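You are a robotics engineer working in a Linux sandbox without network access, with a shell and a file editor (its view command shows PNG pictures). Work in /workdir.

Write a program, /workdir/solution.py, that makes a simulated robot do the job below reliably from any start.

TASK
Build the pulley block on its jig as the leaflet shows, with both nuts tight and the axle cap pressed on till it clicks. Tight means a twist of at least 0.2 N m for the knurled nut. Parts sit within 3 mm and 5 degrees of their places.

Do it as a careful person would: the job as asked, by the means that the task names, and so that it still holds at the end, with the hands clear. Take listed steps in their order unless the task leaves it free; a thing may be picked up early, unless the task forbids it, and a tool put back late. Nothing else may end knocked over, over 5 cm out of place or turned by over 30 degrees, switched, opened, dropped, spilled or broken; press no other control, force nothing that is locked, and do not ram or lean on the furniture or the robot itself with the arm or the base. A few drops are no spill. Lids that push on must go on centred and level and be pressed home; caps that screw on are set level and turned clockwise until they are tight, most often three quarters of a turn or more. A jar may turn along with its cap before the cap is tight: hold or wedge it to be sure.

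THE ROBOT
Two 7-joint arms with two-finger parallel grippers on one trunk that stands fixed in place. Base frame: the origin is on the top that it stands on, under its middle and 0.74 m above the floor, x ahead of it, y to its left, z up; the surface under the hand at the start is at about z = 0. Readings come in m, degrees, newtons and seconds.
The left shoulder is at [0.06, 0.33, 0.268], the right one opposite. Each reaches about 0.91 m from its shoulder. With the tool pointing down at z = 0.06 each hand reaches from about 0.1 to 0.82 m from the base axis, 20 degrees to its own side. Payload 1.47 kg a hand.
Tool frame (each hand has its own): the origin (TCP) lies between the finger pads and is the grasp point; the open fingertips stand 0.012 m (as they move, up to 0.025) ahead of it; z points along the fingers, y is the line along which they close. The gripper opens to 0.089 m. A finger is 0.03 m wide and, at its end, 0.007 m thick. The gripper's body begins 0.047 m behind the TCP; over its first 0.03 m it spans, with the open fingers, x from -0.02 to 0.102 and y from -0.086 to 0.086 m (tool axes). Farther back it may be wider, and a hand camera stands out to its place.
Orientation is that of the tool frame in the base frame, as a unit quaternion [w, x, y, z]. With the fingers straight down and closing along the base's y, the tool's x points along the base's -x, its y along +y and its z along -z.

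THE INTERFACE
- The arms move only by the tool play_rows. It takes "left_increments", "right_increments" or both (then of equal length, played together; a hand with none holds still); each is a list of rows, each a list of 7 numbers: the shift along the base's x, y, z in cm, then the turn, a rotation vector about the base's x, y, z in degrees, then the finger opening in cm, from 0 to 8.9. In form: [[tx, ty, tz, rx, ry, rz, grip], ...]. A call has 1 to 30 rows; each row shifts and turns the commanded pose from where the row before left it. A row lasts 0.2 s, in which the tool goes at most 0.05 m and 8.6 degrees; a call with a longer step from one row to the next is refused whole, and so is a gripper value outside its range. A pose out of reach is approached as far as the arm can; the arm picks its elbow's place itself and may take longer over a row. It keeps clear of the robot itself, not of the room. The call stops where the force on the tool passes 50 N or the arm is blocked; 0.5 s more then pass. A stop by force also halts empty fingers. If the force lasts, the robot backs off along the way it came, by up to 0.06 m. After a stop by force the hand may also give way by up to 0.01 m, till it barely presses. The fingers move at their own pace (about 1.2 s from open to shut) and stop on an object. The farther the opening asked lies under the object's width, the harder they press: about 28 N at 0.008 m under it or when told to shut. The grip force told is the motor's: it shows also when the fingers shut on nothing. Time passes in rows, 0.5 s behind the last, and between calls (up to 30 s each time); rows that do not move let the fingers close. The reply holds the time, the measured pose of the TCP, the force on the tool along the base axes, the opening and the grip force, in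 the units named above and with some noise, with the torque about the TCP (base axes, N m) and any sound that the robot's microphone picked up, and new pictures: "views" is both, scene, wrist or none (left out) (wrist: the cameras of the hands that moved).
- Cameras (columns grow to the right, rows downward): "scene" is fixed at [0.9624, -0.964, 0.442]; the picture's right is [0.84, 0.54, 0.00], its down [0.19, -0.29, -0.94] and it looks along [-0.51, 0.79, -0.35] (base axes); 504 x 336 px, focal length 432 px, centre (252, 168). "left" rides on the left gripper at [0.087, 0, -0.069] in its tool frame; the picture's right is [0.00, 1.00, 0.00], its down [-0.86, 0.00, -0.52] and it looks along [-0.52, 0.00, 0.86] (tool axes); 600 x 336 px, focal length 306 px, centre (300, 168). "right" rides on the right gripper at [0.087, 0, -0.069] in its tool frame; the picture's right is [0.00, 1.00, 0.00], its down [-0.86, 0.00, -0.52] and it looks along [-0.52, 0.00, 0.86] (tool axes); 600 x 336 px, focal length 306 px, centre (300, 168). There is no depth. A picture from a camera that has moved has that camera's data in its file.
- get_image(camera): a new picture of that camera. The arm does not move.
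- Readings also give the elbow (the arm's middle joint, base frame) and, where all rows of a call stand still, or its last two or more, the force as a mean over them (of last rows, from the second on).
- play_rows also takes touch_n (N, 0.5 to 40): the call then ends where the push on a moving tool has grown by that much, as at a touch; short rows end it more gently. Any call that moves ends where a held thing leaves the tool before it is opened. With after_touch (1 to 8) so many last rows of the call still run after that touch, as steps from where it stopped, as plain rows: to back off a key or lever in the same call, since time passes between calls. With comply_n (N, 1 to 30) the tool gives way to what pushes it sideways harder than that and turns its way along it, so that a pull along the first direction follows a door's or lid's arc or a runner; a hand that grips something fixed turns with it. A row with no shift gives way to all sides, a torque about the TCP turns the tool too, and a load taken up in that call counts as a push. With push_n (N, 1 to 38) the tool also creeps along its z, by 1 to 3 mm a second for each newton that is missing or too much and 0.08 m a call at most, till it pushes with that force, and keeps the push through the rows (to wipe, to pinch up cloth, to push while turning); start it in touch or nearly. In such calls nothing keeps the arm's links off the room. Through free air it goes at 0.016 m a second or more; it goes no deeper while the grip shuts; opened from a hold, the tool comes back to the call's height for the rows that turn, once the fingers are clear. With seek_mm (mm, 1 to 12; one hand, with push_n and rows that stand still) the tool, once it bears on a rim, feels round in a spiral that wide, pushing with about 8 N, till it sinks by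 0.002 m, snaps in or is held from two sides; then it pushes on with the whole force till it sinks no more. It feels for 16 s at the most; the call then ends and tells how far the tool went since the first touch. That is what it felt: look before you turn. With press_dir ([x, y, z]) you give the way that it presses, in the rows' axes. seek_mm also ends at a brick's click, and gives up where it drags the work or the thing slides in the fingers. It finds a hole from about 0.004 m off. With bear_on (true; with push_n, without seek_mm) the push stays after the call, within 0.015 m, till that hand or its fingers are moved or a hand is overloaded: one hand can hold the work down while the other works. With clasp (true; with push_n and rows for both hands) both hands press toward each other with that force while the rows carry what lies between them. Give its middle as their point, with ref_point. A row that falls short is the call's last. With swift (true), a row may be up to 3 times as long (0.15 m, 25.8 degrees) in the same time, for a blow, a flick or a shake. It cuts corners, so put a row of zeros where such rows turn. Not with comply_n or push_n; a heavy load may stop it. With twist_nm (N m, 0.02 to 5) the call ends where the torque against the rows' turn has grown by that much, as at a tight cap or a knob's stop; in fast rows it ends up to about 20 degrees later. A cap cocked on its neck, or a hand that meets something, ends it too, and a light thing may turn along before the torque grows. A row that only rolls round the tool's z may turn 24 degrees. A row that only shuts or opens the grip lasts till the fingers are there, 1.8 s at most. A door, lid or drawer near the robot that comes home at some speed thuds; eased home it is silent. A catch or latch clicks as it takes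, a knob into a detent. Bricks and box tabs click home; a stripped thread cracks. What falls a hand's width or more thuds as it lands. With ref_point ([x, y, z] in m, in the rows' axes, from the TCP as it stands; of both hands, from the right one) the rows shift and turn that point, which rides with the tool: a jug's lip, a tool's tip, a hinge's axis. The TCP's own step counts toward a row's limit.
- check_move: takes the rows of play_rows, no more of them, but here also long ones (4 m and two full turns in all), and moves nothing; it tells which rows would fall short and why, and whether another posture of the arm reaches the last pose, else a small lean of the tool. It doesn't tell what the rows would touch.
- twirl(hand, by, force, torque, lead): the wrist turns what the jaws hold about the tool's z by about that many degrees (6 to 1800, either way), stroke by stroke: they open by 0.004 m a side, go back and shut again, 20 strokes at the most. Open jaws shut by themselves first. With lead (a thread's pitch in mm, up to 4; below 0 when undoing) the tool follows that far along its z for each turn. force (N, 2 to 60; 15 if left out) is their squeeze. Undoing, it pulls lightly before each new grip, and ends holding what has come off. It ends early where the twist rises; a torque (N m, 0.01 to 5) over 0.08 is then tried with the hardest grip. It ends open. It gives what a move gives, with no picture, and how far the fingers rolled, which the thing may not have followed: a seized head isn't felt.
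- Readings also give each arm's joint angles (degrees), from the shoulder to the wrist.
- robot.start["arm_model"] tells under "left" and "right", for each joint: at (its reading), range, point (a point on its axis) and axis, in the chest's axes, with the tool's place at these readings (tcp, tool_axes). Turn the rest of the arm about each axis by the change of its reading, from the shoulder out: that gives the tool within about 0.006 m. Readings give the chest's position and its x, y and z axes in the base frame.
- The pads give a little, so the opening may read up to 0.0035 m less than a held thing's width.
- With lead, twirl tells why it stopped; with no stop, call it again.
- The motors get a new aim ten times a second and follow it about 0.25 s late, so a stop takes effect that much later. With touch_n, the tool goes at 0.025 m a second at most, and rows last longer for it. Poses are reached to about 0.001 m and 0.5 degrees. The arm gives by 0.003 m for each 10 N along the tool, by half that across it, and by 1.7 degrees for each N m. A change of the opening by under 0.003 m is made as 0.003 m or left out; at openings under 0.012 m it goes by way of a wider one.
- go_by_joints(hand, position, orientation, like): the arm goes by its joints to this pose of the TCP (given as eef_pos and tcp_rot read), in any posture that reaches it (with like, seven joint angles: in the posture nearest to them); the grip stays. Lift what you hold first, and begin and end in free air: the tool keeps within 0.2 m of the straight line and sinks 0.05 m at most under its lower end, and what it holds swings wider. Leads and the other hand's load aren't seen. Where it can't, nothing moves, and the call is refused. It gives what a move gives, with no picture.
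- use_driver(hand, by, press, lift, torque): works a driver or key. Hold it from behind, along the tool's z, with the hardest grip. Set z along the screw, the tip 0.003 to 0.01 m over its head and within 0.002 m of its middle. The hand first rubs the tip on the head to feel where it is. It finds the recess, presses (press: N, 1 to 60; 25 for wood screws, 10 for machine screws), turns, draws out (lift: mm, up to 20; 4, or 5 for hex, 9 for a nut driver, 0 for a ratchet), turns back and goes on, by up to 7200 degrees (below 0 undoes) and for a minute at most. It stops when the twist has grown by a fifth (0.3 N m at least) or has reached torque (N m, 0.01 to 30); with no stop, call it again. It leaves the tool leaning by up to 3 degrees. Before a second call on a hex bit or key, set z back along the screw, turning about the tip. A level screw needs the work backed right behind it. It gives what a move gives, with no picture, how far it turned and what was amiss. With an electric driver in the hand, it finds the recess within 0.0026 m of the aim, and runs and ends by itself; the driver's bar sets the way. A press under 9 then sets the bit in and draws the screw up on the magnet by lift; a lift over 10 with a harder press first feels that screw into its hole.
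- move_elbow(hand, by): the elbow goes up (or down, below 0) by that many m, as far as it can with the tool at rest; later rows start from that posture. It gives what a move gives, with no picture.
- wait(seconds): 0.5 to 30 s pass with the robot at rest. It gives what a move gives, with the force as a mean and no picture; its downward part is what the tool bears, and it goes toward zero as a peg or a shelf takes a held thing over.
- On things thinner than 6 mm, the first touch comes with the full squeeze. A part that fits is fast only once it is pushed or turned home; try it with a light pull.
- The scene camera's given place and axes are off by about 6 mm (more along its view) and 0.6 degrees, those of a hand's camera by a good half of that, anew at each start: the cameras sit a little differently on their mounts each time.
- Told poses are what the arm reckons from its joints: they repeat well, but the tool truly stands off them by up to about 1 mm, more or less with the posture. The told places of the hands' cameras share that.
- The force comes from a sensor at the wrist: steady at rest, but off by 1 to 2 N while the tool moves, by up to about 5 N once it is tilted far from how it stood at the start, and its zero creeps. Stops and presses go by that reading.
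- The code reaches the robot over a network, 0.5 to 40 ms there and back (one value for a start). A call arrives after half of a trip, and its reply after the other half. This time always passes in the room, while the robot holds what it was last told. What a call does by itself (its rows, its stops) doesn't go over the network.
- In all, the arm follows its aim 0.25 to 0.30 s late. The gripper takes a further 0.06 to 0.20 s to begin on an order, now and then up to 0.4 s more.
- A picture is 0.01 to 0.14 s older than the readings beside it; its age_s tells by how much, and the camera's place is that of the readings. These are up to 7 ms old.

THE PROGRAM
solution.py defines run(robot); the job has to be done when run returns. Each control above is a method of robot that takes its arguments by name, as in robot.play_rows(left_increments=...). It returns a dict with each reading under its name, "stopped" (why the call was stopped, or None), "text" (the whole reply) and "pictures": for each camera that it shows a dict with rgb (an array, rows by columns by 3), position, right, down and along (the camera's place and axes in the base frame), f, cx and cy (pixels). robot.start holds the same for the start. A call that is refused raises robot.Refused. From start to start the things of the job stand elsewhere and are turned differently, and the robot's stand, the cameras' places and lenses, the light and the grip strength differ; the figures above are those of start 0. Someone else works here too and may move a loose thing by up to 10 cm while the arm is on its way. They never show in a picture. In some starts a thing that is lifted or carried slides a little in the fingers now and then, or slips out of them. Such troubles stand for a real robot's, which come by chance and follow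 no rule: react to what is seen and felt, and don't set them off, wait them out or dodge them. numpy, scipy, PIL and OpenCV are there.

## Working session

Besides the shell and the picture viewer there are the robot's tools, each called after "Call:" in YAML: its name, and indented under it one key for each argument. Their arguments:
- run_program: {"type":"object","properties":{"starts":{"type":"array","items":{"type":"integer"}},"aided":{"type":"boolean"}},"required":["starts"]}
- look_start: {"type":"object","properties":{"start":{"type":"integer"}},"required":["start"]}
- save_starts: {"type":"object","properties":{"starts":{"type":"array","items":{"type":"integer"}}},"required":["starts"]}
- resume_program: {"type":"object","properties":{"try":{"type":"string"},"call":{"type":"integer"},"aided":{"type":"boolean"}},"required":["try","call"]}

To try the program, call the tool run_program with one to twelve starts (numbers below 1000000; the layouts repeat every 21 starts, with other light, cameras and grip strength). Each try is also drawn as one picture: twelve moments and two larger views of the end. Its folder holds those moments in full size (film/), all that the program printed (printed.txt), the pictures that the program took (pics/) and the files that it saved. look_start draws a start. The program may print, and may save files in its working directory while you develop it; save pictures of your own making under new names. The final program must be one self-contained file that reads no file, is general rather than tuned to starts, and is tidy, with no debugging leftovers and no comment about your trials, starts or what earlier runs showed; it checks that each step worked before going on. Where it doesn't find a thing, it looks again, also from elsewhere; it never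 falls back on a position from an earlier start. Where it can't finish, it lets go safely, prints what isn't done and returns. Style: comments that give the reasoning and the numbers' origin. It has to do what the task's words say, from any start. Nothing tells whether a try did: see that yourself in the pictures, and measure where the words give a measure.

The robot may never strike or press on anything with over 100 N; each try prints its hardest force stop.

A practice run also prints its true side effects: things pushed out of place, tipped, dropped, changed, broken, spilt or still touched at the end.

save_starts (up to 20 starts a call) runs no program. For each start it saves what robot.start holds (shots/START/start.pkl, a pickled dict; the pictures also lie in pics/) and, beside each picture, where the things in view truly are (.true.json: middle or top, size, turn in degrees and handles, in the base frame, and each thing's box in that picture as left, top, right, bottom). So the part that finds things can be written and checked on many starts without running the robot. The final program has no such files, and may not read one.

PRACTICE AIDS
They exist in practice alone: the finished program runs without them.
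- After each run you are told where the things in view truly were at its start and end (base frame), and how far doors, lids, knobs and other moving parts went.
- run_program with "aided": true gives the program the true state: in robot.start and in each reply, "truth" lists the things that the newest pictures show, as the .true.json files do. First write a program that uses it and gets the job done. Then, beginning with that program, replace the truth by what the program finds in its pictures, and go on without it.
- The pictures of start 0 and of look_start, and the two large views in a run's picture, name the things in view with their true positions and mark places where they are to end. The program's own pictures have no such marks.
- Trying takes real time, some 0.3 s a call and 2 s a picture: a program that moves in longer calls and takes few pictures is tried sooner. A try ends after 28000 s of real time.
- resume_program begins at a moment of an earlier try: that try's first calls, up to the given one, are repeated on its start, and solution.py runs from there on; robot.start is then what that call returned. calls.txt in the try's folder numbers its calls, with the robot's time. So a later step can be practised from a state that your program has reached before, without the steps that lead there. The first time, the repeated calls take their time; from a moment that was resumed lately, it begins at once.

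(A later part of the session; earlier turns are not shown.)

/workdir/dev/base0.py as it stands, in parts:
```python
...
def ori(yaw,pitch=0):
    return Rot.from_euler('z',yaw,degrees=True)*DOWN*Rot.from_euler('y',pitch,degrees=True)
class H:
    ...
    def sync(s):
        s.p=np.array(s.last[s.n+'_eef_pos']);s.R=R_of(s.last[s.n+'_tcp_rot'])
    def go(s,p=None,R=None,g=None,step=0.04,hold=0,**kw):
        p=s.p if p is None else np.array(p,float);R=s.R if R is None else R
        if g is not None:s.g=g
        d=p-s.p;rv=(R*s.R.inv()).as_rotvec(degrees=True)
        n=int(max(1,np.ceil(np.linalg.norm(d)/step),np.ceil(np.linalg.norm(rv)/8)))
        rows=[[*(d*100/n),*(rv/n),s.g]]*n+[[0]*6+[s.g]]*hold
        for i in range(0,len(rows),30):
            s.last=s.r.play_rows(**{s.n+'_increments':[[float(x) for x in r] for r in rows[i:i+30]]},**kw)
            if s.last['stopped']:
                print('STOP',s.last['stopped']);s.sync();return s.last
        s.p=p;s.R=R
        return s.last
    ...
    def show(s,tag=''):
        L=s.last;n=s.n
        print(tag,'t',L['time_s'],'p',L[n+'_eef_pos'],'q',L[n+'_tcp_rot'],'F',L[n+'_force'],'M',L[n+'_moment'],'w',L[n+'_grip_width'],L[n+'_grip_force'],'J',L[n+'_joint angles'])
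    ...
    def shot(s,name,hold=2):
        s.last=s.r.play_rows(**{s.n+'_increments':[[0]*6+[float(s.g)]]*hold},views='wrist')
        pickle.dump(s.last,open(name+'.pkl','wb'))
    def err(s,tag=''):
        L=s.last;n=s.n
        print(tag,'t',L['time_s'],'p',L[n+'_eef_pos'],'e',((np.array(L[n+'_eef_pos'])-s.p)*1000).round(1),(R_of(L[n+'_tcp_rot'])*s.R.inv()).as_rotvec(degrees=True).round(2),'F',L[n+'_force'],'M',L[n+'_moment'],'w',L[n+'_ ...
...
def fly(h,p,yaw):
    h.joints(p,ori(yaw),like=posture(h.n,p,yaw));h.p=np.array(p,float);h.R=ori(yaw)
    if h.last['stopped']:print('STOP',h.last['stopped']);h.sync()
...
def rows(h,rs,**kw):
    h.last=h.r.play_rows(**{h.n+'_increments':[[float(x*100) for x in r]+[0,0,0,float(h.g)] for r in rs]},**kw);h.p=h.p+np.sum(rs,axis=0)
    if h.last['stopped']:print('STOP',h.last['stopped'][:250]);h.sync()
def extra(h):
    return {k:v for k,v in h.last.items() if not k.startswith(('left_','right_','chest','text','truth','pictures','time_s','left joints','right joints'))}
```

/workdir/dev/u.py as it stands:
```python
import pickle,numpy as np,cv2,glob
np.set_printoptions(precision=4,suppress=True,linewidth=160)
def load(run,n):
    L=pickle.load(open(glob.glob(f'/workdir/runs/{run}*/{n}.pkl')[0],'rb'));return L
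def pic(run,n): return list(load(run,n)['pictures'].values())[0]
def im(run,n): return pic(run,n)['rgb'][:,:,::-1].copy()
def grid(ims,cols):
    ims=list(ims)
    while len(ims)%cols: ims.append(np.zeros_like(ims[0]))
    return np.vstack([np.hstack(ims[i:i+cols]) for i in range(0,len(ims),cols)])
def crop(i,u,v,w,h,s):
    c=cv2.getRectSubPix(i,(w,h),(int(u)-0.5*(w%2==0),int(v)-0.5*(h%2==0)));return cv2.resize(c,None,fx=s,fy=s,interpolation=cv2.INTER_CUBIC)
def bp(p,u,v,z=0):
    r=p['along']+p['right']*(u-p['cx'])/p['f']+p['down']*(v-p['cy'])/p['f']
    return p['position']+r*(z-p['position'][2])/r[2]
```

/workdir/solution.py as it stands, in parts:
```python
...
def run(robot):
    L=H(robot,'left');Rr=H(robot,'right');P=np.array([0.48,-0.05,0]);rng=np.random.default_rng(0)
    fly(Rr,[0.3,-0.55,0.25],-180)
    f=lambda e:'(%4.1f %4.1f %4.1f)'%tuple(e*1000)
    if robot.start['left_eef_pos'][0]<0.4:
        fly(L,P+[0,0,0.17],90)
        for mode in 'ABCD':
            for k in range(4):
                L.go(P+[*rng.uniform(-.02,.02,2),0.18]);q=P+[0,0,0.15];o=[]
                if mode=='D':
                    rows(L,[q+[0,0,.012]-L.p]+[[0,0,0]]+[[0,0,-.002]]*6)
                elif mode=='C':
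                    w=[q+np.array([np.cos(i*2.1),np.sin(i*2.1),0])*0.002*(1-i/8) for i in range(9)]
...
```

View /workdir/view/a.png

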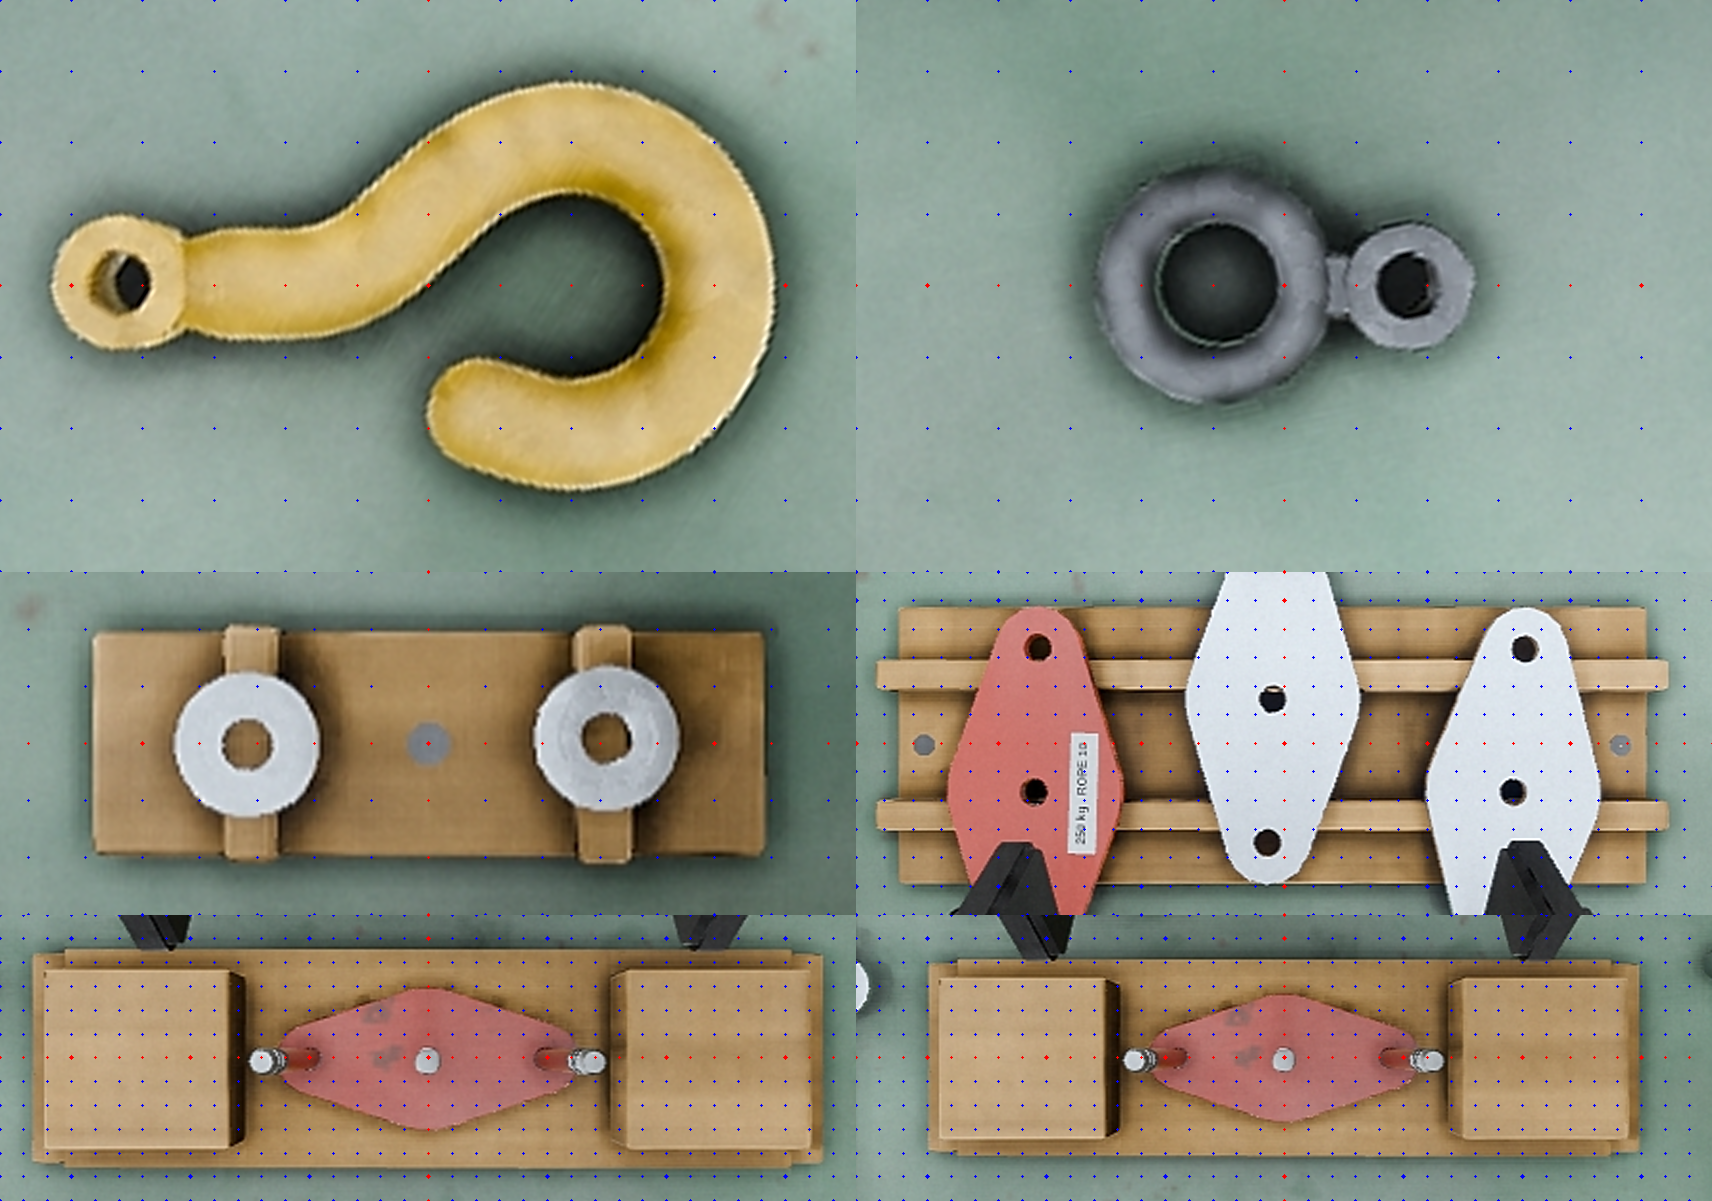

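```bash
cd /workdir; cat dev/base0.py - > solution.py <<'E'
def reach(w): return np.interp(w,[0,14,24,34,52,58,70,89],[24.1,25,25.1,24.6,22.4,21.3,18.6,12.3])/1000
P=np.array([0.48,-0.05,0.])
def cal(h,sg):
    k=0
    for yaw,offs in ((90,[[-0.01,0.05,0.15],[-0.03,-0.05,0.2]]),(180,[[0,0,0.15]]),(270,[[-0.01,0.05,0.15],[-0.03,-0.05,0.2]])):
        for off in offs:
            fly(h,P+[0,0,off[2]]-ori(sg*yaw).apply([off[0],off[1],0]),sg*yaw);h.shot(f'cal_{h.n}_{k:02d}');k+=1
def pick(h,name,c,z0,yaw,w,up,margin=1.6,touch=False,g=0):
    c=np.array([*c,0.]);R=ori(yaw)
    fly(h,c+[0,0,0.15],yaw)
    h.go(c+[0,0,z0+0.08]-R.apply([0.04,0,0]),g=w/10+margin,hold=2);h.shot(name+'_look')
    z=z0+up+reach(w)
    h.go(c+[0,0,z+0.02])
    if touch:
        h.go(c+[0,0,z+0.003],g=w/10+0.6);h.go(c+[0,0,z-0.002],step=0.0007,touch_n=2);h.err(name+' touch')
        if h.last['stopped']: z=h.p[2]+reach(w)-reach(w+6)
        else: z=h.p[2]
    h.go(c+[0,0,z]);h.go(g=g);h.shot(name+'_shut');h.err(name+' shut');h.below=h.last[h.n+'_eef_pos'][2]-z0
    h.go(c+[0,0,0.15],step=0.03);h.err(name+' up')
def put(h,name,k,yaw,w,seat,off=(0,0),release=True,push=4):
    R=ori(yaw);q=P+[0,0.048*k,0]-R.apply([*off,0]);top=0.096 if k==0 and 'pl' not in name else 0.104
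    fly(h,q+[0,0,0.15],yaw);h.shot(name+'_over')
    for t in h.last['truth']:
        if t['centre'][2]>0.11 and t['name']!='leaflet':print('   truth',t['name'],t['centre'],t['yaw'],t['tilt'],'hand',h.last[h.n+'_eef_pos'])
    h.go(q+[0,0,top+h.below+0.003],hold=1)
    h.go(q+[0,0,top+h.below-0.005],step=0.001,touch_n=2.5);h.err(name+' enter')
    if h.last['stopped']: print('   bottom at',round(h.p[2]-h.below,4))
    if not release: return
    for a in range(3):
        if h.last['stopped']:
            rows(h,[[0,0,0]]*2,push_n=push,seek_mm=3);h.err('   seek');print('  ',h.last.get(f'the {h.n} tool went since the first touch'));h.sync()
            h.last['stopped']=None
        else:
            h.go([*h.p[:2],seat+h.below-0.001],step=0.003,touch_n=3);h.err(name+' down')
        zb=h.last[h.n+'_eef_pos'][2]-h.below;print('   bottom at',round(zb,4))
        if zb<seat+0.002:break
    h.go(g=w/10+0.8);h.go([*h.p[:2],0.15],step=0.025);h.shot(name+'_done')
def run(robot):
    L=H(robot,'left');Rr=H(robot,'right');V=int(robot.start['left_eef_pos'][0]*1e4)%2;print('variant',V)
    parkR=lambda:fly(Rr,[0.35,-0.5,0.2],-180)
    parkL=lambda:fly(L,[0.35,0.45,0.2],180)
    parkL();cal(Rr,-1);parkR();cal(L,1)
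    bush=[(.501,.453),(.308,.271),(.252,.363)];sh=[(.615,.245),(.354,.186),(.603,.053)];sp=[(.578,.339),(.387,.399),(.434,.166),(.354,.012)]
    for i in range(3):
        seat=0.028+0.019*i
        pick(L,f'bush{i}',bush[i],0,180,16,.005);put(L,f'bush{i}',0,90,16,seat)
        pick(L,f'sheave{i}',sh[i],0,180,52,.0012);put(L,f'sheave{i}',0,90,52,seat)
        if i!=1:
            for k in(-1,1):
                pick(L,f'spacer{i}{k+1}',sp.pop(0),0,270 if len(sp)==0 else 180,14,.006);put(L,f'spacer{i}{k+1}',k,90,14,seat)
            parkL()
        else:
            parkL();d=lambda a:np.array([np.cos(np.radians(a)),np.sin(np.radians(a))])
            pick(Rr,'eye',np.array([.357,-.572])-0.01*d(78),0,78-180,32,.002);put(Rr,'eye',-1,-90,32,seat,(0.0275,0))
            if V: pick(Rr,'hook',np.array([.553,-.521])+0.02*d(-58),0,-58+180,57,.002);put(Rr,'hook',1,-90,57,seat,(-0.063,0),push=2)
            else: pick(Rr,'hook',np.array([.553,-.521])-0.031*d(-58),0,-58+180,18,.002);put(Rr,'hook',1,-90,18,seat,(-0.012,0))
        c,yaw,th=[((.526,-.336),85,3),((.445,-.305),88,3),((.366,-.336),88,4)][i]
        if V: pick(Rr,f'pl{i}',c,.018,yaw-180,58,0,margin=1.0,touch=True);put(Rr,f'pl{i}',0,-90,58,seat+.016)
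        else:
            o=0.0125*np.sign(c[1]+.32)
            pick(Rr,f'pl{i}',np.array(c)-ori(yaw-180).apply([o,0,0])[:2],.018,yaw-180,58,-0.002,margin=1.0,touch=True);put(Rr,f'pl{i}',0,-90,58,seat+.016,(o,0))
        if i<2: parkR()
    for k,c in((-1,(.383,-.185)),(1,(.382,-.125))):
        pick(Rr,f'washer{k+1}',c,.015,-180 if k<0 else -270,24,0,margin=1.0,touch=k>0);put(Rr,f'washer{k+1}',k,-90,24,.086)
    parkR()
    for k,c in((-1,(.48,.245)),(1,(.479,.317))):
        n=f'nut{k+1}'
        pick(L,n,c,0,180,27,.003);put(L,n,k,180,27,.088,release=False)
        for a in range(6):
            L.last=robot.twirl(hand='left',by=1800,force=15,torque=0.3,lead=1.25);L.sync();L.show('twirl');print(extra(L))
            if L.last['stopped']:break
        L.g=L.last['left_grip_width']*100;L.go([*L.p[:2],0.15]);L.shot(n+'_done')
    pick(L,'cap',(.626,.165),0,180,18,.003);put(L,'cap',0,90,18,.086,release=False)
    rows(L,[[0,0,0]]*15,push_n=28);L.err('press');print(extra(L));L.sync()
    L.go(g=3);L.go([*L.p[:2],0.15]);L.shot('cap_done');fly(L,P+[0,0,0.17],180);L.go(g=8.9);L.shot('end');parkL()
    print('.'*1500)
E
sed -i "s/print('STOP',s.last\['stopped'\])/print('STOP',s.last['stopped'][:75])/" solution.py dev/base0.py
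```

```text
(no output)
```

Call:
run_program:
  starts: [0,21,42,63]
  aided: true

```text
start 0: the program ran to its end; ended at 1024 s after 381 calls; force stops 0; side effects: none; picture: runs/008_start0/film.png
truly, at the start (base frame, m): bronze bush middle [0.501, 0.453, 0.008], turned 101.0 degrees; iron sheave middle [0.603, 0.053, 0.007], turned -113.0 degrees; steel spacer middle [0.354, 0.012, 0.008], turned -101.0 degrees; steel spacer middle [0.578, 0.339, 0.008], turned -153.0 degrees; divider plate middle [0.526, -0.336, 0.02], turned 85.0 degrees; bronze bush middle [0.308, 0.271, 0.008], turned 117.0 degrees; iron sheave middle [0.615, 0.245, 0.007], turned 108.0 degrees; load hook middle [0.553, -0.521, 0.008], turned -58.0 degrees; rope eye middle [0.357, -0.572, 0.008], turned 78.0 degrees; divider plate middle [0.445, -0.305, 0.02], turned 88.0 degrees; iron sheave middle [0.354, 0.186, 0.007], turned -162.0 degrees; steel spacer middle [0.387, 0.399, 0.008], turned -156.0 degrees; steel spacer middle [0.434, 0.166, 0.008], turned -85.0 degrees; outer cheek middle [0.366, -0.336, 0.02], turned 88.0 degrees; flat washer middle [0.383, -0.185, 0.016], turned 90.0 degrees; flat washer middle [0.382, -0.125, 0.016], turned 89.0 degrees
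truly, at the end (base frame, m): iron sheave middle [0.369, -0.081, 0.011], turned 4.0 degrees; steel spacer middle [0.562, -0.025, 0.008], turned 16.0 degrees; divider plate middle [0.48, -0.05, 0.046], turned 90.0 degrees; iron sheave middle [0.48, -0.048, 0.035], turned 18.0 degrees; load hook middle [0.471, 0.047, 0.055], turned 77.0 degrees; rope eye middle [0.479, -0.115, 0.055], turned 86.0 degrees; divider plate middle [0.48, -0.05, 0.065], turned 90.0 degrees; bronze bush middle [0.369, -0.082, 0.008], turned 57.0 degrees; iron sheave middle [0.481, -0.05, 0.054], turned 108.0 degrees; steel spacer middle [0.48, -0.098, 0.074], turned -146.0 degrees; outer cheek middle [0.583, -0.141, 0.002], turned 46.0 degrees; flat washer middle [0.382, -0.195, 0.012], turned 74.0 degrees; flat washer middle [0.382, -0.125, 0.016], turned 89.0 degrees; knurled nut middle [0.48, -0.098, 0.098], turned 65.0 degrees; knurled nut middle [0.48, -0.002, 0.095], turned -3.0 degrees; axle cap middle [0.48, -0.05, 0.094], turned -119.0 degrees
 twist at the wrist rose to the torque asked for', 'hardest press of base, trunk or arm so far': '93 N', 'stops so far': 3, 'fingers rolled': 309.0, 'strokes': 4}
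cap shut t 1000.8 p [0.6257, 0.1647, 0.0281] e [-0.3 -0.3  0.1] [-0.   -0.11  0.11] F [-0.4, 0.4, -0.4] M [-0.06, -0.07, 0.0] w 0.0179 27.7 
cap up t 1002.4 p [0.6257, 0.1647, 0.1499] e [-0.3 -0.3 -0.1] [-0.   -0.    0.11] F [-0.3, 0.6, -0.7] M [-0.08, -0.05, -0.01] w 0.0179 27.7 
   truth axle cap [0.48, -0.05, 0.13] -133.0 0 hand [0.48, -0.0501, 0.1503]
STOP stopped in row 8 (left hand): the force on the tool changed by as much as w
cap enter t 1008.5 p [0.4802, -0.0494, 0.1214] e [0. 0. 0.] [0. 0. 0.] F [-0.7, 0.7, -0.5] M [-0.02, -0.06, 0.0] w 0.0179 28.1 
   bottom at 0.0933
press t 1012.0 p [0.4803, -0.0548, 0.0908] e [  0.1  -5.4 -30.6] [-0.49 -0.65 -0.08] F [-11.6, 6.4, 28.5] M [0.2, 0.06, 0.04] w 0.0168 27.9 
{'stopped': None, 'heard': 'snap', 'hardest press of base, trunk or arm so far': '93 N', 'stops so far': 3}
............................................................................................................................................................................................................................................................................................................................................................................................................................................................................................................................................................................................................................................................................................................................................................................................................................................................................................................................................................................................................................................................................................................................................................................................................................................................................................................................................................................................................................................................................................................................................................

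start 21: the program ran to its end; ended at 904 s after 379 calls; force stops 0; side effects: none; picture: runs/008_start21/film.png
truly, at the start (base frame, m): bronze bush middle [0.501, 0.453, 0.008], turned 101.0 degrees; iron sheave middle [0.603, 0.053, 0.007], turned -113.0 degrees; steel spacer middle [0.354, 0.012, 0.008], turned -101.0 degrees; steel spacer middle [0.578, 0.339, 0.008], turned -153.0 degrees; divider plate middle [0.526, -0.336, 0.02], turned 85.0 degrees; bronze bush middle [0.308, 0.271, 0.008], turned 117.0 degrees; iron sheave middle [0.615, 0.245, 0.007], turned 108.0 degrees; load hook middle [0.553, -0.521, 0.008], turned -58.0 degrees; rope eye middle [0.357, -0.572, 0.008], turned 78.0 degrees; divider plate middle [0.445, -0.305, 0.02], turned 88.0 degrees; bronze bush middle [0.252, 0.363, 0.008], turned 159.0 degrees; iron sheave middle [0.354, 0.186, 0.007], turned -162.0 degrees; steel spacer middle [0.387, 0.399, 0.008], turned -156.0 degrees; steel spacer middle [0.434, 0.166, 0.008], turned -85.0 degrees; outer cheek middle [0.366, -0.336, 0.02], turned 88.0 degrees; flat washer middle [0.383, -0.185, 0.016], turned 90.0 degrees
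truly, at the end (base frame, m): iron sheave middle [0.597, -0.067, 0.007], turned 61.0 degrees; steel spacer middle [0.361, 0.011, 0.008], turned -144.0 degrees; divider plate middle [0.48, -0.048, 0.046], turned 90.0 degrees; bronze bush middle [0.358, 0.358, 0.008], turned 122.0 degrees; iron sheave middle [0.48, -0.049, 0.035], turned 18.0 degrees; load hook middle [0.483, 0.049, 0.055], turned 66.0 degrees; rope eye middle [0.48, -0.114, 0.055], turned 89.0 degrees; divider plate middle [0.48, -0.049, 0.065], turned 90.0 degrees; bronze bush middle [0.514, -0.071, 0.031], turned -45.0 degrees; iron sheave middle [0.355, 0.187, 0.007], turned -169.0 degrees; outer cheek middle [0.48, -0.049, 0.078], turned 90.0 degrees; flat washer middle [0.383, -0.186, 0.016], turned 89.0 degrees; flat washer middle [0.392, -0.125, 0.016], turned 83.0 degrees; knurled nut middle [0.423, 0.228, 0.007], turned 161.0 degrees; knurled nut middle [0.48, -0.001, 0.099], turned 115.0 degrees; axle cap middle [0.48, -0.049, 0.094], turned -130.0 degrees
, 'strokes': 7}
twirl t 869.7 p [0.4811, -0.0023, 0.1317] q [-0.003, 0.906, -0.424, 0.004] F [0.0, 0.1, 0.5] M [-0.02, -0.03, 0.02] w 0.0 23.0 J [21.6, 19.3, 18.4, 109.8, -8.3, 51.8, -6.1]
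{'stopped': 'the grip shut on nothing', 'hardest press of base, trunk or arm so far': '115 N', 'stops so far': 4, 'fingers rolled': 40.0, 'strokes': 1}
cap shut t 881.1 p [0.6267, 0.1651, 0.028] e [ 0.7  0.1 -0. ] [-0.   -0.11  0.  ] F [0.0, 0.1, 0.6] M [-0.02, -0.02, 0.03] w 0.018 27.6 
cap up t 882.6 p [0.626, 0.1653, 0.1505] e [0.  0.3 0.5] [-0.11 -0.11  0.  ] F [-0.1, 0.0, 0.4] M [-0.02, -0.05, 0.02] w 0.018 27.9 
cap enter t 889.0 p [0.4802, -0.05, 0.1187] e [ 0.2  0.  -0.3] [-0.08  0.24  0.16] F [0.1, 0.0, 0.8] M [-0.02, -0.03, 0.03] w 0.018 27.8 
press t 892.5 p [0.4809, -0.0522, 0.1076] e [  0.9  -2.2 -11.4] [-0.57 -0.08  0.16] F [-11.5, 9.0, 28.4] M [0.09, 0.22, 0.02] w 0.0176 28.0 
{'stopped': None, 'heard': 'snap', 'hardest press of base, trunk or arm so far': '115 N', 'stops so far': 4}
............................................................................................................................................................................................................................................................................................................................................................................................................................................................................................................................................................................................................................................................................................................................................................................................................................................................................................................................................................................................................................................................................................................................................................................................................................................................................................................................................................................................................................................................................................................................................................

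start 42: the program ran to its end; ended at 833 s after 377 calls; force stops 1, the hardest at 50 N; side effects: none; picture: runs/008_start42/film.png
truly, at the start (base frame, m): bronze bush middle [0.501, 0.453, 0.008], turned 101.0 degrees; iron sheave middle [0.603, 0.053, 0.007], turned -113.0 degrees; steel spacer middle [0.354, 0.012, 0.008], turned -101.0 degrees; steel spacer middle [0.577, 0.339, 0.008], turned -153.0 degrees; divider plate middle [0.526, -0.336, 0.02], turned 85.0 degrees; bronze bush middle [0.308, 0.271, 0.008], turned 117.0 degrees; iron sheave middle [0.615, 0.245, 0.007], turned 108.0 degrees; load hook middle [0.553, -0.521, 0.008], turned -58.0 degrees; rope eye middle [0.357, -0.572, 0.008], turned 78.0 degrees; divider plate middle [0.445, -0.305, 0.02], turned 88.0 degrees; bronze bush middle [0.252, 0.363, 0.008], turned 159.0 degrees; iron sheave middle [0.354, 0.186, 0.007], turned -162.0 degrees; steel spacer middle [0.387, 0.4, 0.008], turned -156.0 degrees; steel spacer middle [0.434, 0.167, 0.008], turned -85.0 degrees; outer cheek middle [0.366, -0.336, 0.02], turned 88.0 degrees; flat washer middle [0.383, -0.185, 0.016], turned 90.0 degrees
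truly, at the end (base frame, m): iron sheave middle [0.556, -0.116, 0.007], turned -154.0 degrees; steel spacer middle [0.408, 0.014, 0.007], turned 128.0 degrees; divider plate middle [0.48, -0.05, 0.046], turned 90.0 degrees; bronze bush middle [0.48, -0.05, 0.055], turned 23.0 degrees; iron sheave middle [0.48, -0.05, 0.035], turned 17.0 degrees; load hook middle [0.487, 0.035, 0.08], turned 78.0 degrees; rope eye middle [0.48, -0.116, 0.055], turned 92.0 degrees; divider plate middle [0.521, -0.081, 0.051], turned 23.0 degrees; bronze bush middle [0.496, -0.117, 0.031], turned 0.0 degrees; iron sheave middle [0.479, -0.05, 0.054], turned 108.0 degrees; outer cheek middle [0.494, -0.054, 0.096], turned 73.0 degrees; flat washer middle [0.383, -0.173, 0.012], turned 102.0 degrees; flat washer middle [0.501, -0.015, 0.103], turned -75.0 degrees; knurled nut middle [0.48, -0.099, 0.102], turned -125.0 degrees; knurled nut middle [0.305, -0.042, 0.014], turned 0.0 degrees; axle cap middle [0.483, -0.052, 0.107], turned -131.0 degrees
, -6.5]
{'stopped': 'the grip shut on nothing', 'hardest press of base, trunk or arm so far': '98 N', 'stops so far': '4, the hardest at 50 N', 'fingers rolled': 230.0, 'strokes': 2}
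cap shut t 812.2 p [0.6262, 0.1648, 0.0278] e [ 0.2 -0.2 -0.2] [0.   0.11 0.  ] F [0.1, 0.1, -0.1] M [-0.01, 0.01, 0.05] w 0.018 25.7 
cap up t 813.7 p [0.6262, 0.165, 0.1501] e [0.2 0.  0.1] [-0.11  0.11  0.11] F [0.1, -0.4, -0.3] M [0.06, 0.01, 0.04] w 0.018 26.6 
   truth flat washer [0.502, -0.01, 0.113] -74.0 10 hand [0.4801, -0.0502, 0.1499]
STOP stopped in row 3 (left hand): the force on the tool changed by as much as w
cap enter t 818.6 p [0.4813, -0.0504, 0.1324] e [0. 0. 0.] [0. 0. 0.] F [0.5, -0.3, 1.5] M [0.04, 0.01, 0.03] w 0.018 26.3 
   bottom at 0.1046
press t 822.2 p [0.4824, -0.0514, 0.1255] e [ 1.1 -1.  -6.9] [0. 0. 0.] F [-5.5, 6.6, 28.0] M [0.23, 0.39, 0.02] w 0.018 26.2 
{'stopped': None, 'hardest press of base, trunk or arm so far': '98 N', 'stops so far': '4, the hardest at 50 N'}
............................................................................................................................................................................................................................................................................................................................................................................................................................................................................................................................................................................................................................................................................................................................................................................................................................................................................................................................................................................................................................................................................................................................................................................................................................................................................................................................................................................................................................................................................................................................................................

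start 63: the program ran to its end; ended at 1110 s after 374 calls; force stops 0; side effects: pressed on cart shed with the arm or base; picture: runs/008_start63/film.png
truly, at the start (base frame, m): bronze bush middle [0.501, 0.453, 0.008], turned 101.0 degrees; iron sheave middle [0.603, 0.053, 0.007], turned -113.0 degrees; steel spacer middle [0.354, 0.012, 0.008], turned -101.0 degrees; steel spacer middle [0.578, 0.339, 0.008], turned -153.0 degrees; divider plate middle [0.526, -0.336, 0.02], turned 85.0 degrees; iron sheave middle [0.615, 0.245, 0.007], turned 108.0 degrees; load hook middle [0.553, -0.521, 0.008], turned -58.0 degrees; rope eye middle [0.357, -0.572, 0.008], turned 78.0 degrees; divider plate middle [0.445, -0.305, 0.02], turned 88.0 degrees; iron sheave middle [0.354, 0.186, 0.007], turned -162.0 degrees; steel spacer middle [0.387, 0.399, 0.008], turned -156.0 degrees; steel spacer middle [0.434, 0.166, 0.008], turned -85.0 degrees; outer cheek middle [0.366, -0.336, 0.02], turned 88.0 degrees; flat washer middle [0.383, -0.185, 0.016], turned 90.0 degrees; flat washer middle [0.382, -0.125, 0.016], turned 89.0 degrees; knurled nut middle [0.48, 0.245, 0.007], turned 111.0 degrees
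truly, at the end (base frame, m): iron sheave middle [0.48, -0.05, 0.073], turned 157.0 degrees; divider plate middle [0.48, -0.05, 0.046], turned 90.0 degrees; iron sheave middle [0.54, 0.276, 0.007], turned 110.0 degrees; load hook middle [0.48, 0.04, 0.055], turned 90.0 degrees; rope eye middle [0.481, -0.116, 0.055], turned 91.0 degrees; divider plate middle [0.481, -0.05, 0.064], turned 90.0 degrees; iron sheave middle [0.479, -0.05, 0.054], turned 107.0 degrees; outer cheek middle [0.481, -0.05, 0.084], turned 90.0 degrees; flat washer middle [0.383, -0.173, 0.012], turned 100.0 degrees; flat washer middle [0.383, -0.125, 0.016], turned 89.0 degrees; knurled nut middle [0.48, -0.098, 0.093], turned 9.0 degrees; knurled nut middle [0.48, -0.002, 0.093], turned 127.0 degrees; axle cap middle [0.48, -0.05, 0.094], turned -133.0 degrees
14, -0.02] w 0.0395 0.0 J [22.0, 20.2, 17.3, 111.0, -6.7, 49.4, 4.3]
{'stopped': 'the twist at the wrist rose to the torque asked for', 'hardest press of base, trunk or arm so far': '266 N', 'stops so far': 3, 'fingers rolled': 37.0, 'strokes': 2}
cap shut t 1087.4 p [0.626, 0.1646, 0.0277] e [ 0.  -0.4 -0.3] [-0.   -0.11  0.  ] F [-1.5, -0.4, -0.2] M [0.04, -0.21, -0.02] w 0.0179 26.6 
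cap up t 1089.0 p [0.6262, 0.1651, 0.1496] e [ 0.2  0.1 -0.4] [-0.   -0.11  0.  ] F [-1.4, -0.7, -0.9] M [0.08, -0.2, -0.01] w 0.0179 26.9 
   truth axle cap [0.48, -0.05, 0.13] -133.0 0 hand [0.4801, -0.0504, 0.1498]
cap enter t 1095.2 p [0.4803, -0.0496, 0.1181] e [ 0.3  0.4 -0.6] [ 0.    0.16 -0.16] F [-1.7, -1.2, -0.4] M [0.15, -0.24, -0.02] w 0.0179 27.0 
press t 1098.7 p [0.4802, -0.0517, 0.1108] e [ 0.2 -1.7 -7.9] [-0.08  0.08 -0.16] F [-13.3, 7.5, 28.2] M [0.4, 0.1, 0.06] w 0.0179 26.4 
{'stopped': None, 'heard': 'snap', 'hardest press of base, trunk or arm so far': '266 N', 'stops so far': 3}
............................................................................................................................................................................................................................................................................................................................................................................................................................................................................................................................................................................................................................................................................................................................................................................................................................................................................................................................................................................................................................................................................................................................................................................................................................................................................................................................................................................................................................................................................................................................................................
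```

```bash
cd /workdir; cat > dev/sum8.py <<'E'
import re,sys
for s in sys.argv[1:]:
    print('=====',s);o=''
    for l in open(f'runs/008_start{s}/printed.txt'):
        l=l.strip()
        m=re.match(r'(\w+ )?(\w+) t ([\d.]+) p \[(.*?)\] e (\[.*?\]).*F (\[.*?\]).* w ([\d.]+) ',l)
        if m and m[2]!='twirl':
            k=m[2];w=float(m[7])*1e3
            if k=='shut': o+=f'\n{m[1]}t{m[3]} w{w:.1f}'
            elif k=='up': o+=f'>{w:.1f}'
            elif k=='touch': o+=f'\n touch z{m[4].split()[-1]}'
            elif k=='seek': o+=f' SEEK w{w:.1f}'
            else: o+=' '+k
        elif l.startswith('truth'): o+=' T'+re.sub(r' hand.*','',l[l.index('['):]).replace(', ',',')
        elif l.startswith('bottom'): o+=' z%.1f'%(float(l.split()[-1])*1e3)
        elif l.startswith('STOP'):
            o+=' !' if 'force on the tool changed' in l else ' <'+l[l.find('):')+2:][:45]+'>'
        elif l.startswith('['): o+=l.replace(', ',',')
        elif l.startswith('{'): o+='\n    '+re.sub(r"'hardest.*?'stops so far'",'',l)[:150]
        elif l.startswith('twirl'): o+='\n    '+l[:45]
        elif l.startswith('var'): o+=l
    print(o)
E
python3 dev/sum8.py 0 63; cd dev; python3 - <<'E'
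from u import *
for s in(0,21,42,63):
    Ls=sorted([(pickle.load(open(f,'rb')),f) for f in glob.glob(f'../runs/008_start{s}/*.pkl')],key=lambda x:x[0]['time_s']);last=None
    for L,f in Ls:
        k=L.get('hardest press of base, trunk or arm so far')
        if k!=last:print(s,f.split('/')[-1],k,L['left_elbow'],L['right_elbow'],L['left_joint angles']);last=k
E
```

```text
===== 0
variant 1
bush0 t45.5 w0.0>0.0 enter ! down z89.7 SEEK w0.0[0.0011,-0.002,0.0] z89.6 ! down z89.6
sheave0 t84.2 w50.9>50.9 T[0.48,-0.05,0.134] 18.0 0 enter down z27.9
spacer00 t108.6 w12.8>12.8 T[0.48,-0.098,0.127] 113.0 0 enter down z27.9
spacer02 t136.8 w13.1>13.1 T[0.481,-0.003,0.126] 113.0 0 enter ! down z27.8 !
 touch z0.0385
pl0 t168.0 w57.9>57.9 T[0.48,-0.051,0.129] 90.0 0 enter down z44.0
bush1 t194.6 w14.7>14.7 T[0.481,-0.05,0.128] 22.0 0 enter ! down z47.0
sheave1 t218.7 w50.9>50.9 T[0.481,-0.05,0.134] 108.0 0 enter ! down z46.8
eye t245.1 w32.3>32.3 T[0.479,-0.116,0.131] 90.0 1 enter ! down z47.6
hook t272.2 w55.2>55.2 T[0.48,0.041,0.135] 89.0 0 enter ! down z81.4 < it sank and bears again, or is held from two> SEEK w55.2[-0.0007,-0.0022,-0.0181] z61.8 ! down z61.4 !
 touch z0.0385
pl1 t308.7 w57.9>57.9 T[0.48,-0.05,0.13] 90.0 0 ! enter z105.7 < it sank and bears again, or is held from two> SEEK w57.9[-0.0004,-0.0013,-0.0055] z100.3 ! down z100.1 < it sank and bears again, or is held from two> SEEK w57.9[0.0005,-0.0001,-0.0062] z93.5 < the arm was blocked (forearm on something ou> < the arm was blocked (upper arm on something >
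bush2 t336.9 w14.7 < the arm was blocked (forearm on something ou>>14.7 T[0.48,-0.049,0.128] 68.0 2 ! enter z99.5 SEEK w14.7[0.0032,0.0016,-0.0031] z96.3 ! down z96.2 SEEK w14.7[0.0026,-0.0003,-0.0007] z95.8
sheave2 t392.3 w51.5>51.5 T[0.48,-0.05,0.133] 157.0 0 ! enter z98.1 SEEK w50.4[0.006,0.0019,0.0008] z96.7 ! down z96.7 SEEK w50.4[-0.0014,-0.0022,-0.0004] z96.4
spacer20 t446.9 w14.1>14.1 T[0.48,-0.098,0.126] -175.0 0 enter ! down z85.7 < it sank and bears again, or is held from two> SEEK w14.1[-0.0018,0.0012,-0.0004] z85.2 ! down z85.3
spacer22 t476.3 w13.6>13.6 T[0.48,-0.002,0.127] 78.0 0 ! enter z106.8 SEEK w12.8[-0.0006,-0.001,-0.0007] z106.0 ! down z105.5 SEEK w12.8[0.002,-0.0014,-0.0005] z105.2 !
 touch z0.0384
pl2 t538.2 w57.9>57.9 T[0.482,-0.005,0.113] 66.0 12 T[0.48,-0.05,0.13] 91.0 0 ! enter z111.7 < it sank and bears again, or is held from two> SEEK w57.9[-0.0037,-0.002,-0.0002] z111.4 ! down z111.3 SEEK w57.9[-0.0021,0.0009,0.0] z111.5 < the held thing left the tool; the commanded>
washer0 t587.0 w0.0>0.0 T[0.475,-0.053,0.114] 90.0 10 ! enter z108.3 SEEK w0.0[0.0028,-0.0031,-0.0018] z106.6 ! down z106.6 SEEK w0.0[-0.0006,0.0035,0.0005] z107.0 !
 touch z0.0402
washer2 t646.2 w0.0 < the held thing left the tool; the commanded>>0.0 ! enter z106.8 SEEK w0.0[-0.0067,0.0036,-0.0022] z104.4 ! down z103.2 < it sank and bears again, or is held from two> SEEK w0.0[-0.0045,0.0017,-0.0079] z93.7
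nut0 t693.8 w26.4>26.4 T[0.48,-0.098,0.129] 111.0 0 ! enter z102.2
    twirl t 766.5 p [0.4792, -0.0972, 0.1267] q [
    {'stopped': None, : 3, 'fingers rolled': 1130.0, 'strokes': 7}
    twirl t 806.4 p [0.4785, -0.097, 0.1293] q [0
    {'stopped': 'the grip shut on nothing', : 3, 'fingers rolled': 309.0, 'strokes': 3}
nut2 t817.6 w26.4>26.4 T[0.481,-0.002,0.129] -138.0 0 enter
    twirl t 891.1 p [0.4803, -0.0011, 0.1249] q [
    {'stopped': None, : 3, 'fingers rolled': 1130.0, 'strokes': 7}
    twirl t 952.8 p [0.4806, -0.0009, 0.1229] q [
    {'stopped': None, : 3, 'fingers rolled': 900.0, 'strokes': 6}
    twirl t 989.1 p [0.4801, -0.0008, 0.1223] q [
    {'stopped': 'the twist at the wrist rose to the torque asked for', : 3, 'fingers rolled': 309.0, 'strokes': 4}
cap t1000.8 w17.9>17.9 T[0.48,-0.05,0.13] -133.0 0 ! enter z93.3 press
    {'stopped': None, 'heard': 'snap', : 3}
===== 63
variant 1
bush0 t46.5 w15.6>15.6 T[0.48,-0.051,0.128] 11.0 1 enter down z27.9
sheave0 t72.8 w0.0>0.0 ! enter z95.7 SEEK w0.0[0.0005,-0.0021,0.0] z95.6 ! down z95.3 SEEK w0.0[0.0029,-0.0009,-0.0001] z95.4
spacer00 t128.5 w12.9>12.9 T[0.48,-0.097,0.127] 112.0 1 ! enter z103.3 SEEK w12.9[-0.0009,0.0004,-0.0726] z30.0 down z28.0
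spacer02 t158.0 w13.3>13.3 T[0.48,-0.003,0.127] 114.0 0 enter down z27.8 !
 touch z0.0384
pl0 t191.2 w58.1>58.1 T[0.48,-0.051,0.129] 90.0 0 enter ! down z77.4 < it sank and bears again, or is held from two> SEEK w58.1[-0.0006,-0.0004,-0.0317] z43.9
bush1 t223.1 w14.8>14.8 T[0.48,-0.05,0.128] 21.0 1 ! enter z93.9 < it sank and bears again, or is held from two> SEEK w14.8[-0.0014,0.0011,0.0] z47.0
sheave1 t253.1 w50.9>50.9 T[0.48,-0.051,0.134] 109.0 0 enter ! down z60.4 < it sank and bears again, or is held from two> SEEK w50.9[-0.0017,0.0011,0.0] z47.1
eye t286.0 w32.3>32.3 T[0.48,-0.116,0.131] 90.0 1 ! enter z102.5 SEEK w32.3[0.0,0.0001,-0.0549] z47.3
hook t315.5 w55.1>55.1 T[0.479,0.042,0.134] 89.0 0 enter ! down z47.4 !
 touch z0.0383
pl1 t343.4 w58.1>58.1 T[0.48,-0.049,0.13] 90.0 0 enter down z62.9 < the arm was blocked (forearm on something ou> < the arm was blocked (upper arm on something >
bush2 t369.6 w14.8 < the arm was blocked (forearm on something ou>>14.8 T[0.481,-0.052,0.128] 69.0 2 ! enter z95.7 < it sank and bears again, or is held from two> SEEK w14.8[-0.0006,0.0032,-0.0296] z66.2
sheave2 t400.5 w51.7>51.7 T[0.48,-0.051,0.134] 157.0 0 enter ! down z80.4 < it sank and bears again, or is held from two> SEEK w51.7[-0.0021,0.0013,-0.0001] z66.2
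spacer20 t429.2 w14.1>14.1 T[0.48,-0.098,0.127] -175.0 0 ! enter z102.8 < it sank and bears again, or is held from two> SEEK w14.1[-0.0004,0.0006,-0.0367] z65.9
spacer22 t456.2 w13.7>13.7 T[0.48,-0.001,0.127] 78.0 0 enter down z66.1 !
 touch z0.0386
pl2 t486.8 w58.1>58.1 T[0.479,-0.049,0.13] 90.0 0 ! enter z103.0 < it sank and bears again, or is held from two> SEEK w58.1[0.0013,-0.0002,0.0] z81.9 < the held thing left the tool; the commanded>
washer0 t518.6 w0.0>0.0 ! enter z101.7 SEEK w0.0[-0.0036,-0.0003,0.0] z101.3 ! down z101.4 < it sank and bears again, or is held from two> SEEK w0.0[-0.0061,0.0015,-0.0077] z93.8 !
 touch z0.0398
washer2 t568.4 w0.0 < the held thing left the tool; the commanded>>0.0 ! enter z101.4 SEEK w0.0[0.0017,-0.0033,0.0] z101.5 ! down z101.4 SEEK w0.0[-0.0035,0.0043,0.0] z101.3
nut0 t628.4 w26.2>26.2 T[0.48,-0.098,0.129] 111.0 0 enter
    twirl t 701.3 p [0.4794, -0.0984, 0.1243] q [
    {'stopped': None, : 3, 'fingers rolled': 1130.0, 'strokes': 7}
    twirl t 762.8 p [0.4793, -0.0976, 0.1223] q [
    {'stopped': None, : 3, 'fingers rolled': 900.0, 'strokes': 6}
    twirl t 824.5 p [0.4793, -0.0981, 0.1194] q [
    {'stopped': None, : 3, 'fingers rolled': 900.0, 'strokes': 6}
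    twirl t 847.3 p [0.4793, -0.098, 0.1193] q [-
    {'stopped': 'the twist at the wrist rose to the torque asked for', : 3, 'fingers rolled': 30.0, 'strokes': 2}
nut2 t858.8 w26.2>26.2 T[0.48,-0.003,0.129] -138.0 0 enter
    twirl t 929.4 p [0.4801, -0.0018, 0.1233] q [
    {'stopped': None, : 3, 'fingers rolled': 1130.0, 'strokes': 7}
    twirl t 991.2 p [0.48, -0.0016, 0.1208] q [0.
    {'stopped': None, : 3, 'fingers rolled': 900.0, 'strokes': 6}
    twirl t 1052.9 p [0.4805, -0.0019, 0.1179] q 
    {'stopped': None, : 3, 'fingers rolled': 900.0, 'strokes': 6}
    twirl t 1076.4 p [0.4805, -0.0018, 0.1176] q 
    {'stopped': 'the twist at the wrist rose to the torque asked for', : 3, 'fingers rolled': 37.0, 'strokes': 2}
cap t1087.4 w17.9>17.9 T[0.48,-0.05,0.13] -133.0 0 enter press
    {'stopped': None, 'heard': 'snap', : 3}
0 bush2_look.pkl 93 N [-0.106, 0.401, 0.5051] [-0.0019, -0.2941, 0.5571] [15.5, -46.2, -27.0, 162.7, -22.7, 63.3, 6.4]
21 bush2_look.pkl 115 N [-0.11, 0.286, 0.5081] [-0.0038, -0.2941, 0.557] [-14.5, -46.4, 0.2, 163.2, -0.5, 63.9, -14.4]
42 bush2_look.pkl 98 N [-0.1069, 0.4021, 0.5039] [-0.0039, -0.293, 0.556] [15.5, -46.3, -28.0, 163.4, -23.0, 63.7, 5.9]
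63 bush2_look.pkl 266 N [-0.109, 0.378, 0.508] [-0.0041, -0.2941, 0.556] [9.4, -45.5, -21.7, 164.1, -18.5, 62.3, 2.9]
```

```bash
cd /workdir; python3 dev/sum8.py 21 42 | grep -v "twirl t\|^    {\|touch z" | sed 's/< it sank and bears again, or is held from two>/<sank>/g' | cut -c1-230; cd dev; python3 - <<'E'
from u import *
r='008_start63'
cv2.imwrite('../view/a.png',grid([im(r,n)[:,75:525] for n in 'bush0_look bush0_shut bush0_over spacer00_over sheave1_over pl0_over eye_over hook_over washer2_shut nut0_over cap_over end'.split()],4))
E
```

```text
===== 21
variant 0
bush0 t47.6 w15.6>15.6 T[0.48,-0.05,0.128] 11.0 1 enter down z28.0
sheave0 t75.8 w50.8>50.8 T[0.48,-0.05,0.133] 18.0 0 enter down z27.9
spacer00 t100.5 w12.8>12.8 T[0.48,-0.098,0.131] 113.0 0 enter down z26.0
spacer02 t128.5 w13.2>13.2 T[0.48,-0.002,0.127] 114.0 0 enter down z28.1 !
pl0 t159.0 w58.0>58.0 T[0.48,-0.05,0.13] 90.0 0 enter down z44.2
bush1 t187.2 w0.0>0.0 enter ! down z89.7 SEEK w0.0[0.0026,-0.0012,0.0] z89.8 ! down z89.8
sheave1 t227.1 w50.8 < the held thing left the tool; the commanded >>25.6 ! enter z96.3 SEEK w0.0[0.0029,-0.0003,-0.0001] z96.5 ! down z96.5 SEEK w0.0[-0.0039,-0.0013,0.0] z96.3
eye t286.7 w32.4>32.4 T[0.48,-0.116,0.131] 90.0 0 enter down z47.2
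hook t313.0 w18.0>18.0 ! enter z107.1 <sank> SEEK w17.6[-0.0007,0.0014,-0.0066] z100.5 ! down z100.2 SEEK w17.6[-0.0001,0.0026,0.0] z100.0 !
pl1 t359.4 w58.0>58.0 T[0.48,-0.05,0.13] 90.0 0 ! enter z110.2 <sank> SEEK w58.0[-0.0011,-0.0038,-0.0088] z101.5 ! down z100.7 <sank> SEEK w58.0[-0.0005,-0.0014,-0.0071] z93.2 < the arm was blocked (forearm on something ou> < the 
bush2 t394.2 w14.8 < the arm was blocked; the commanded pose is n>>14.8 T[0.48,-0.051,0.129] 68.0 1 ! enter z99.9 SEEK w14.8[0.0013,0.0018,-0.0031] z96.8 ! down z96.9 SEEK w14.8[-0.0002,0.0011,0.0001] z97.4
sheave2 t450.4 w51.6>51.6 T[0.48,-0.05,0.133] 157.0 0 ! enter z105.5 SEEK w51.2[0.0022,0.0012,-0.0001] z105.4 ! down z105.3 SEEK w51.2[-0.0011,-0.0012,-0.0003] z105.1
spacer20 t504.0 w14.0>14.0 T[0.48,-0.099,0.127] -175.0 0 ! enter z115.1 <sank> SEEK w13.6[0.0013,0.0003,-0.0128] z102.0 ! down z101.4 <sank> SEEK w13.2[-0.003,0.0029,-0.0051] z96.5
spacer22 t544.4 w13.6>13.6 < the held thing left the tool; the commanded > ! enter z100.9 SEEK w0.0[0.0049,0.0036,-0.002] z98.8 ! down z99.1 SEEK w0.0[-0.003,-0.0002,-0.0024] z96.4 !
pl2 t605.5 w58.0>58.0 T[0.48,-0.049,0.131] 91.0 0 enter down z81.4
washer0 t628.2 w0.0 < the held thing left the tool; the commanded>>0.0 ! enter z101.8 SEEK w0.0[0.0024,-0.0022,0.0] z101.7 ! down z101.8 SEEK w0.0[0.0032,0.0017,0.0] z101.6 !
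washer2 t688.7 w0.0>0.0 ! enter z101.5 SEEK w0.0[0.0019,0.0002,0.0] z101.4 ! down z101.4 SEEK w0.0[-0.0055,0.0026,0.0] z101.4
nut0 t750.5 w26.4 < the held thing left the tool; the commanded >>0.0 ! enter z100.6
nut2 t773.3 w26.4>26.4 ! enter z102.8
cap t881.1 w18.0>18.0 enter press
===== 42
variant 0
bush0 t48.2 w15.6>15.6 T[0.48,-0.05,0.128] 31.0 0 enter down z28.0
sheave0 t74.1 w50.8>50.8 T[0.48,-0.049,0.134] 18.0 0 enter down z28.1
spacer00 t98.0 w12.8>12.8 T[0.48,-0.098,0.127] 112.0 2 enter down z28.1
spacer02 t125.9 w13.2>13.2 T[0.48,-0.003,0.126] 114.0 1 ! enter z102.5 SEEK w13.2[-0.0006,0.0004,-0.0648] z37.6 down z27.8 !
pl0 t162.0 w58.0>58.0 T[0.48,-0.05,0.129] 90.0 0 enter down z43.9
bush1 t186.4 w14.8>14.8 T[0.48,-0.05,0.128] 24.0 1 enter ! down z47.1
sheave1 t211.6 w50.8>50.8 T[0.48,-0.05,0.133] 109.0 0 enter down z47.1
eye t237.3 w32.4>32.4 T[0.48,-0.117,0.131] 90.0 1 enter down z47.3
hook t263.3 w18.0>18.0 ! enter z107.4 <sank> SEEK w17.6[-0.0022,0.0017,-0.0053] z102.0 ! down z102.1 SEEK w17.6[0.0001,0.0011,-0.0013] z100.5
pl1 t312.0 w58.0>58.0 T[0.48,-0.05,0.134] 90.0 0 ! enter z110.4 <sank> SEEK w58.0[0.0,-0.0042,-0.008] z102.2 ! down z101.6 <sank> SEEK w58.0[0.0001,-0.0011,-0.0048] z96.8 < the arm was blocked (forearm on something ou> < the arm w
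bush2 t356.7 w14.8 < the arm was blocked (forearm on something ou>>14.8 T[0.48,-0.051,0.129] 66.0 2 ! enter z102.0 SEEK w14.8[-0.0006,-0.0011,-0.0015] z100.8 ! down z100.8 SEEK w14.8[-0.0002,-0.0019,-0.0012] z99.9
sheave2 t411.3 w51.6>51.6 T[0.48,-0.05,0.134] 157.0 0 ! enter z99.5 SEEK w51.6[0.0002,-0.0035,-0.0006] z98.6 ! down z98.6 SEEK w51.6[0.0006,-0.002,-0.0003] z98.4
spacer20 t464.6 w14.0>14.0 T[0.48,-0.099,0.127] -175.0 0 enter ! down z83.9 <sank> SEEK w14.0[-0.0018,0.001,-0.0002] z80.2 ! down z80.1
spacer22 t495.0 w13.6>13.6 T[0.48,-0.002,0.126] 78.0 0 ! enter z114.2 SEEK w12.8[0.0002,0.0012,0.0001] z114.0 ! down z114.2 SEEK w12.8[-0.0014,0.0011,-0.0001] z114.1 !
pl2 t556.4 w58.0>58.0 T[0.48,-0.05,0.13] 90.0 0 ! enter z106.8 <sank> SEEK w58.0[-0.0022,-0.0005,-0.0002] z106.7 ! down z106.6 <sank> SEEK w58.0[-0.0021,-0.0031,0.0002] z106.8 < the held thing left the tool; the commanded>
washer0 t591.7 w0.0>0.0 ! enter z102.5 SEEK w0.0[0.0017,-0.002,-0.0008] z101.5 ! down z101.5 SEEK w0.0[0.0025,0.001,0.0] z101.8 !
washer2 t652.1 w9.2>2.0 T[0.49,-0.049,0.113] 87.0 21 T[0.482,-0.004,0.131] -90.0 88 ! enter z121.8 SEEK w2.0[0.0,-0.0019,-0.0009] z120.6 ! down z120.7 SEEK w2.0[-0.0002,0.0033,0.0003] z121.2
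nut0 t711.1 w26.4>26.4 T[0.488,-0.005,0.12] -68.0 13 ! enter z102.4
nut2 t775.1 w26.4>26.4 T[0.5,-0.01,0.113] -74.0 10 ! enter z115.4
cap t812.2 w18.0>18.0 T[0.502,-0.01,0.113] -74.0 10 ! enter z104.6 press
```

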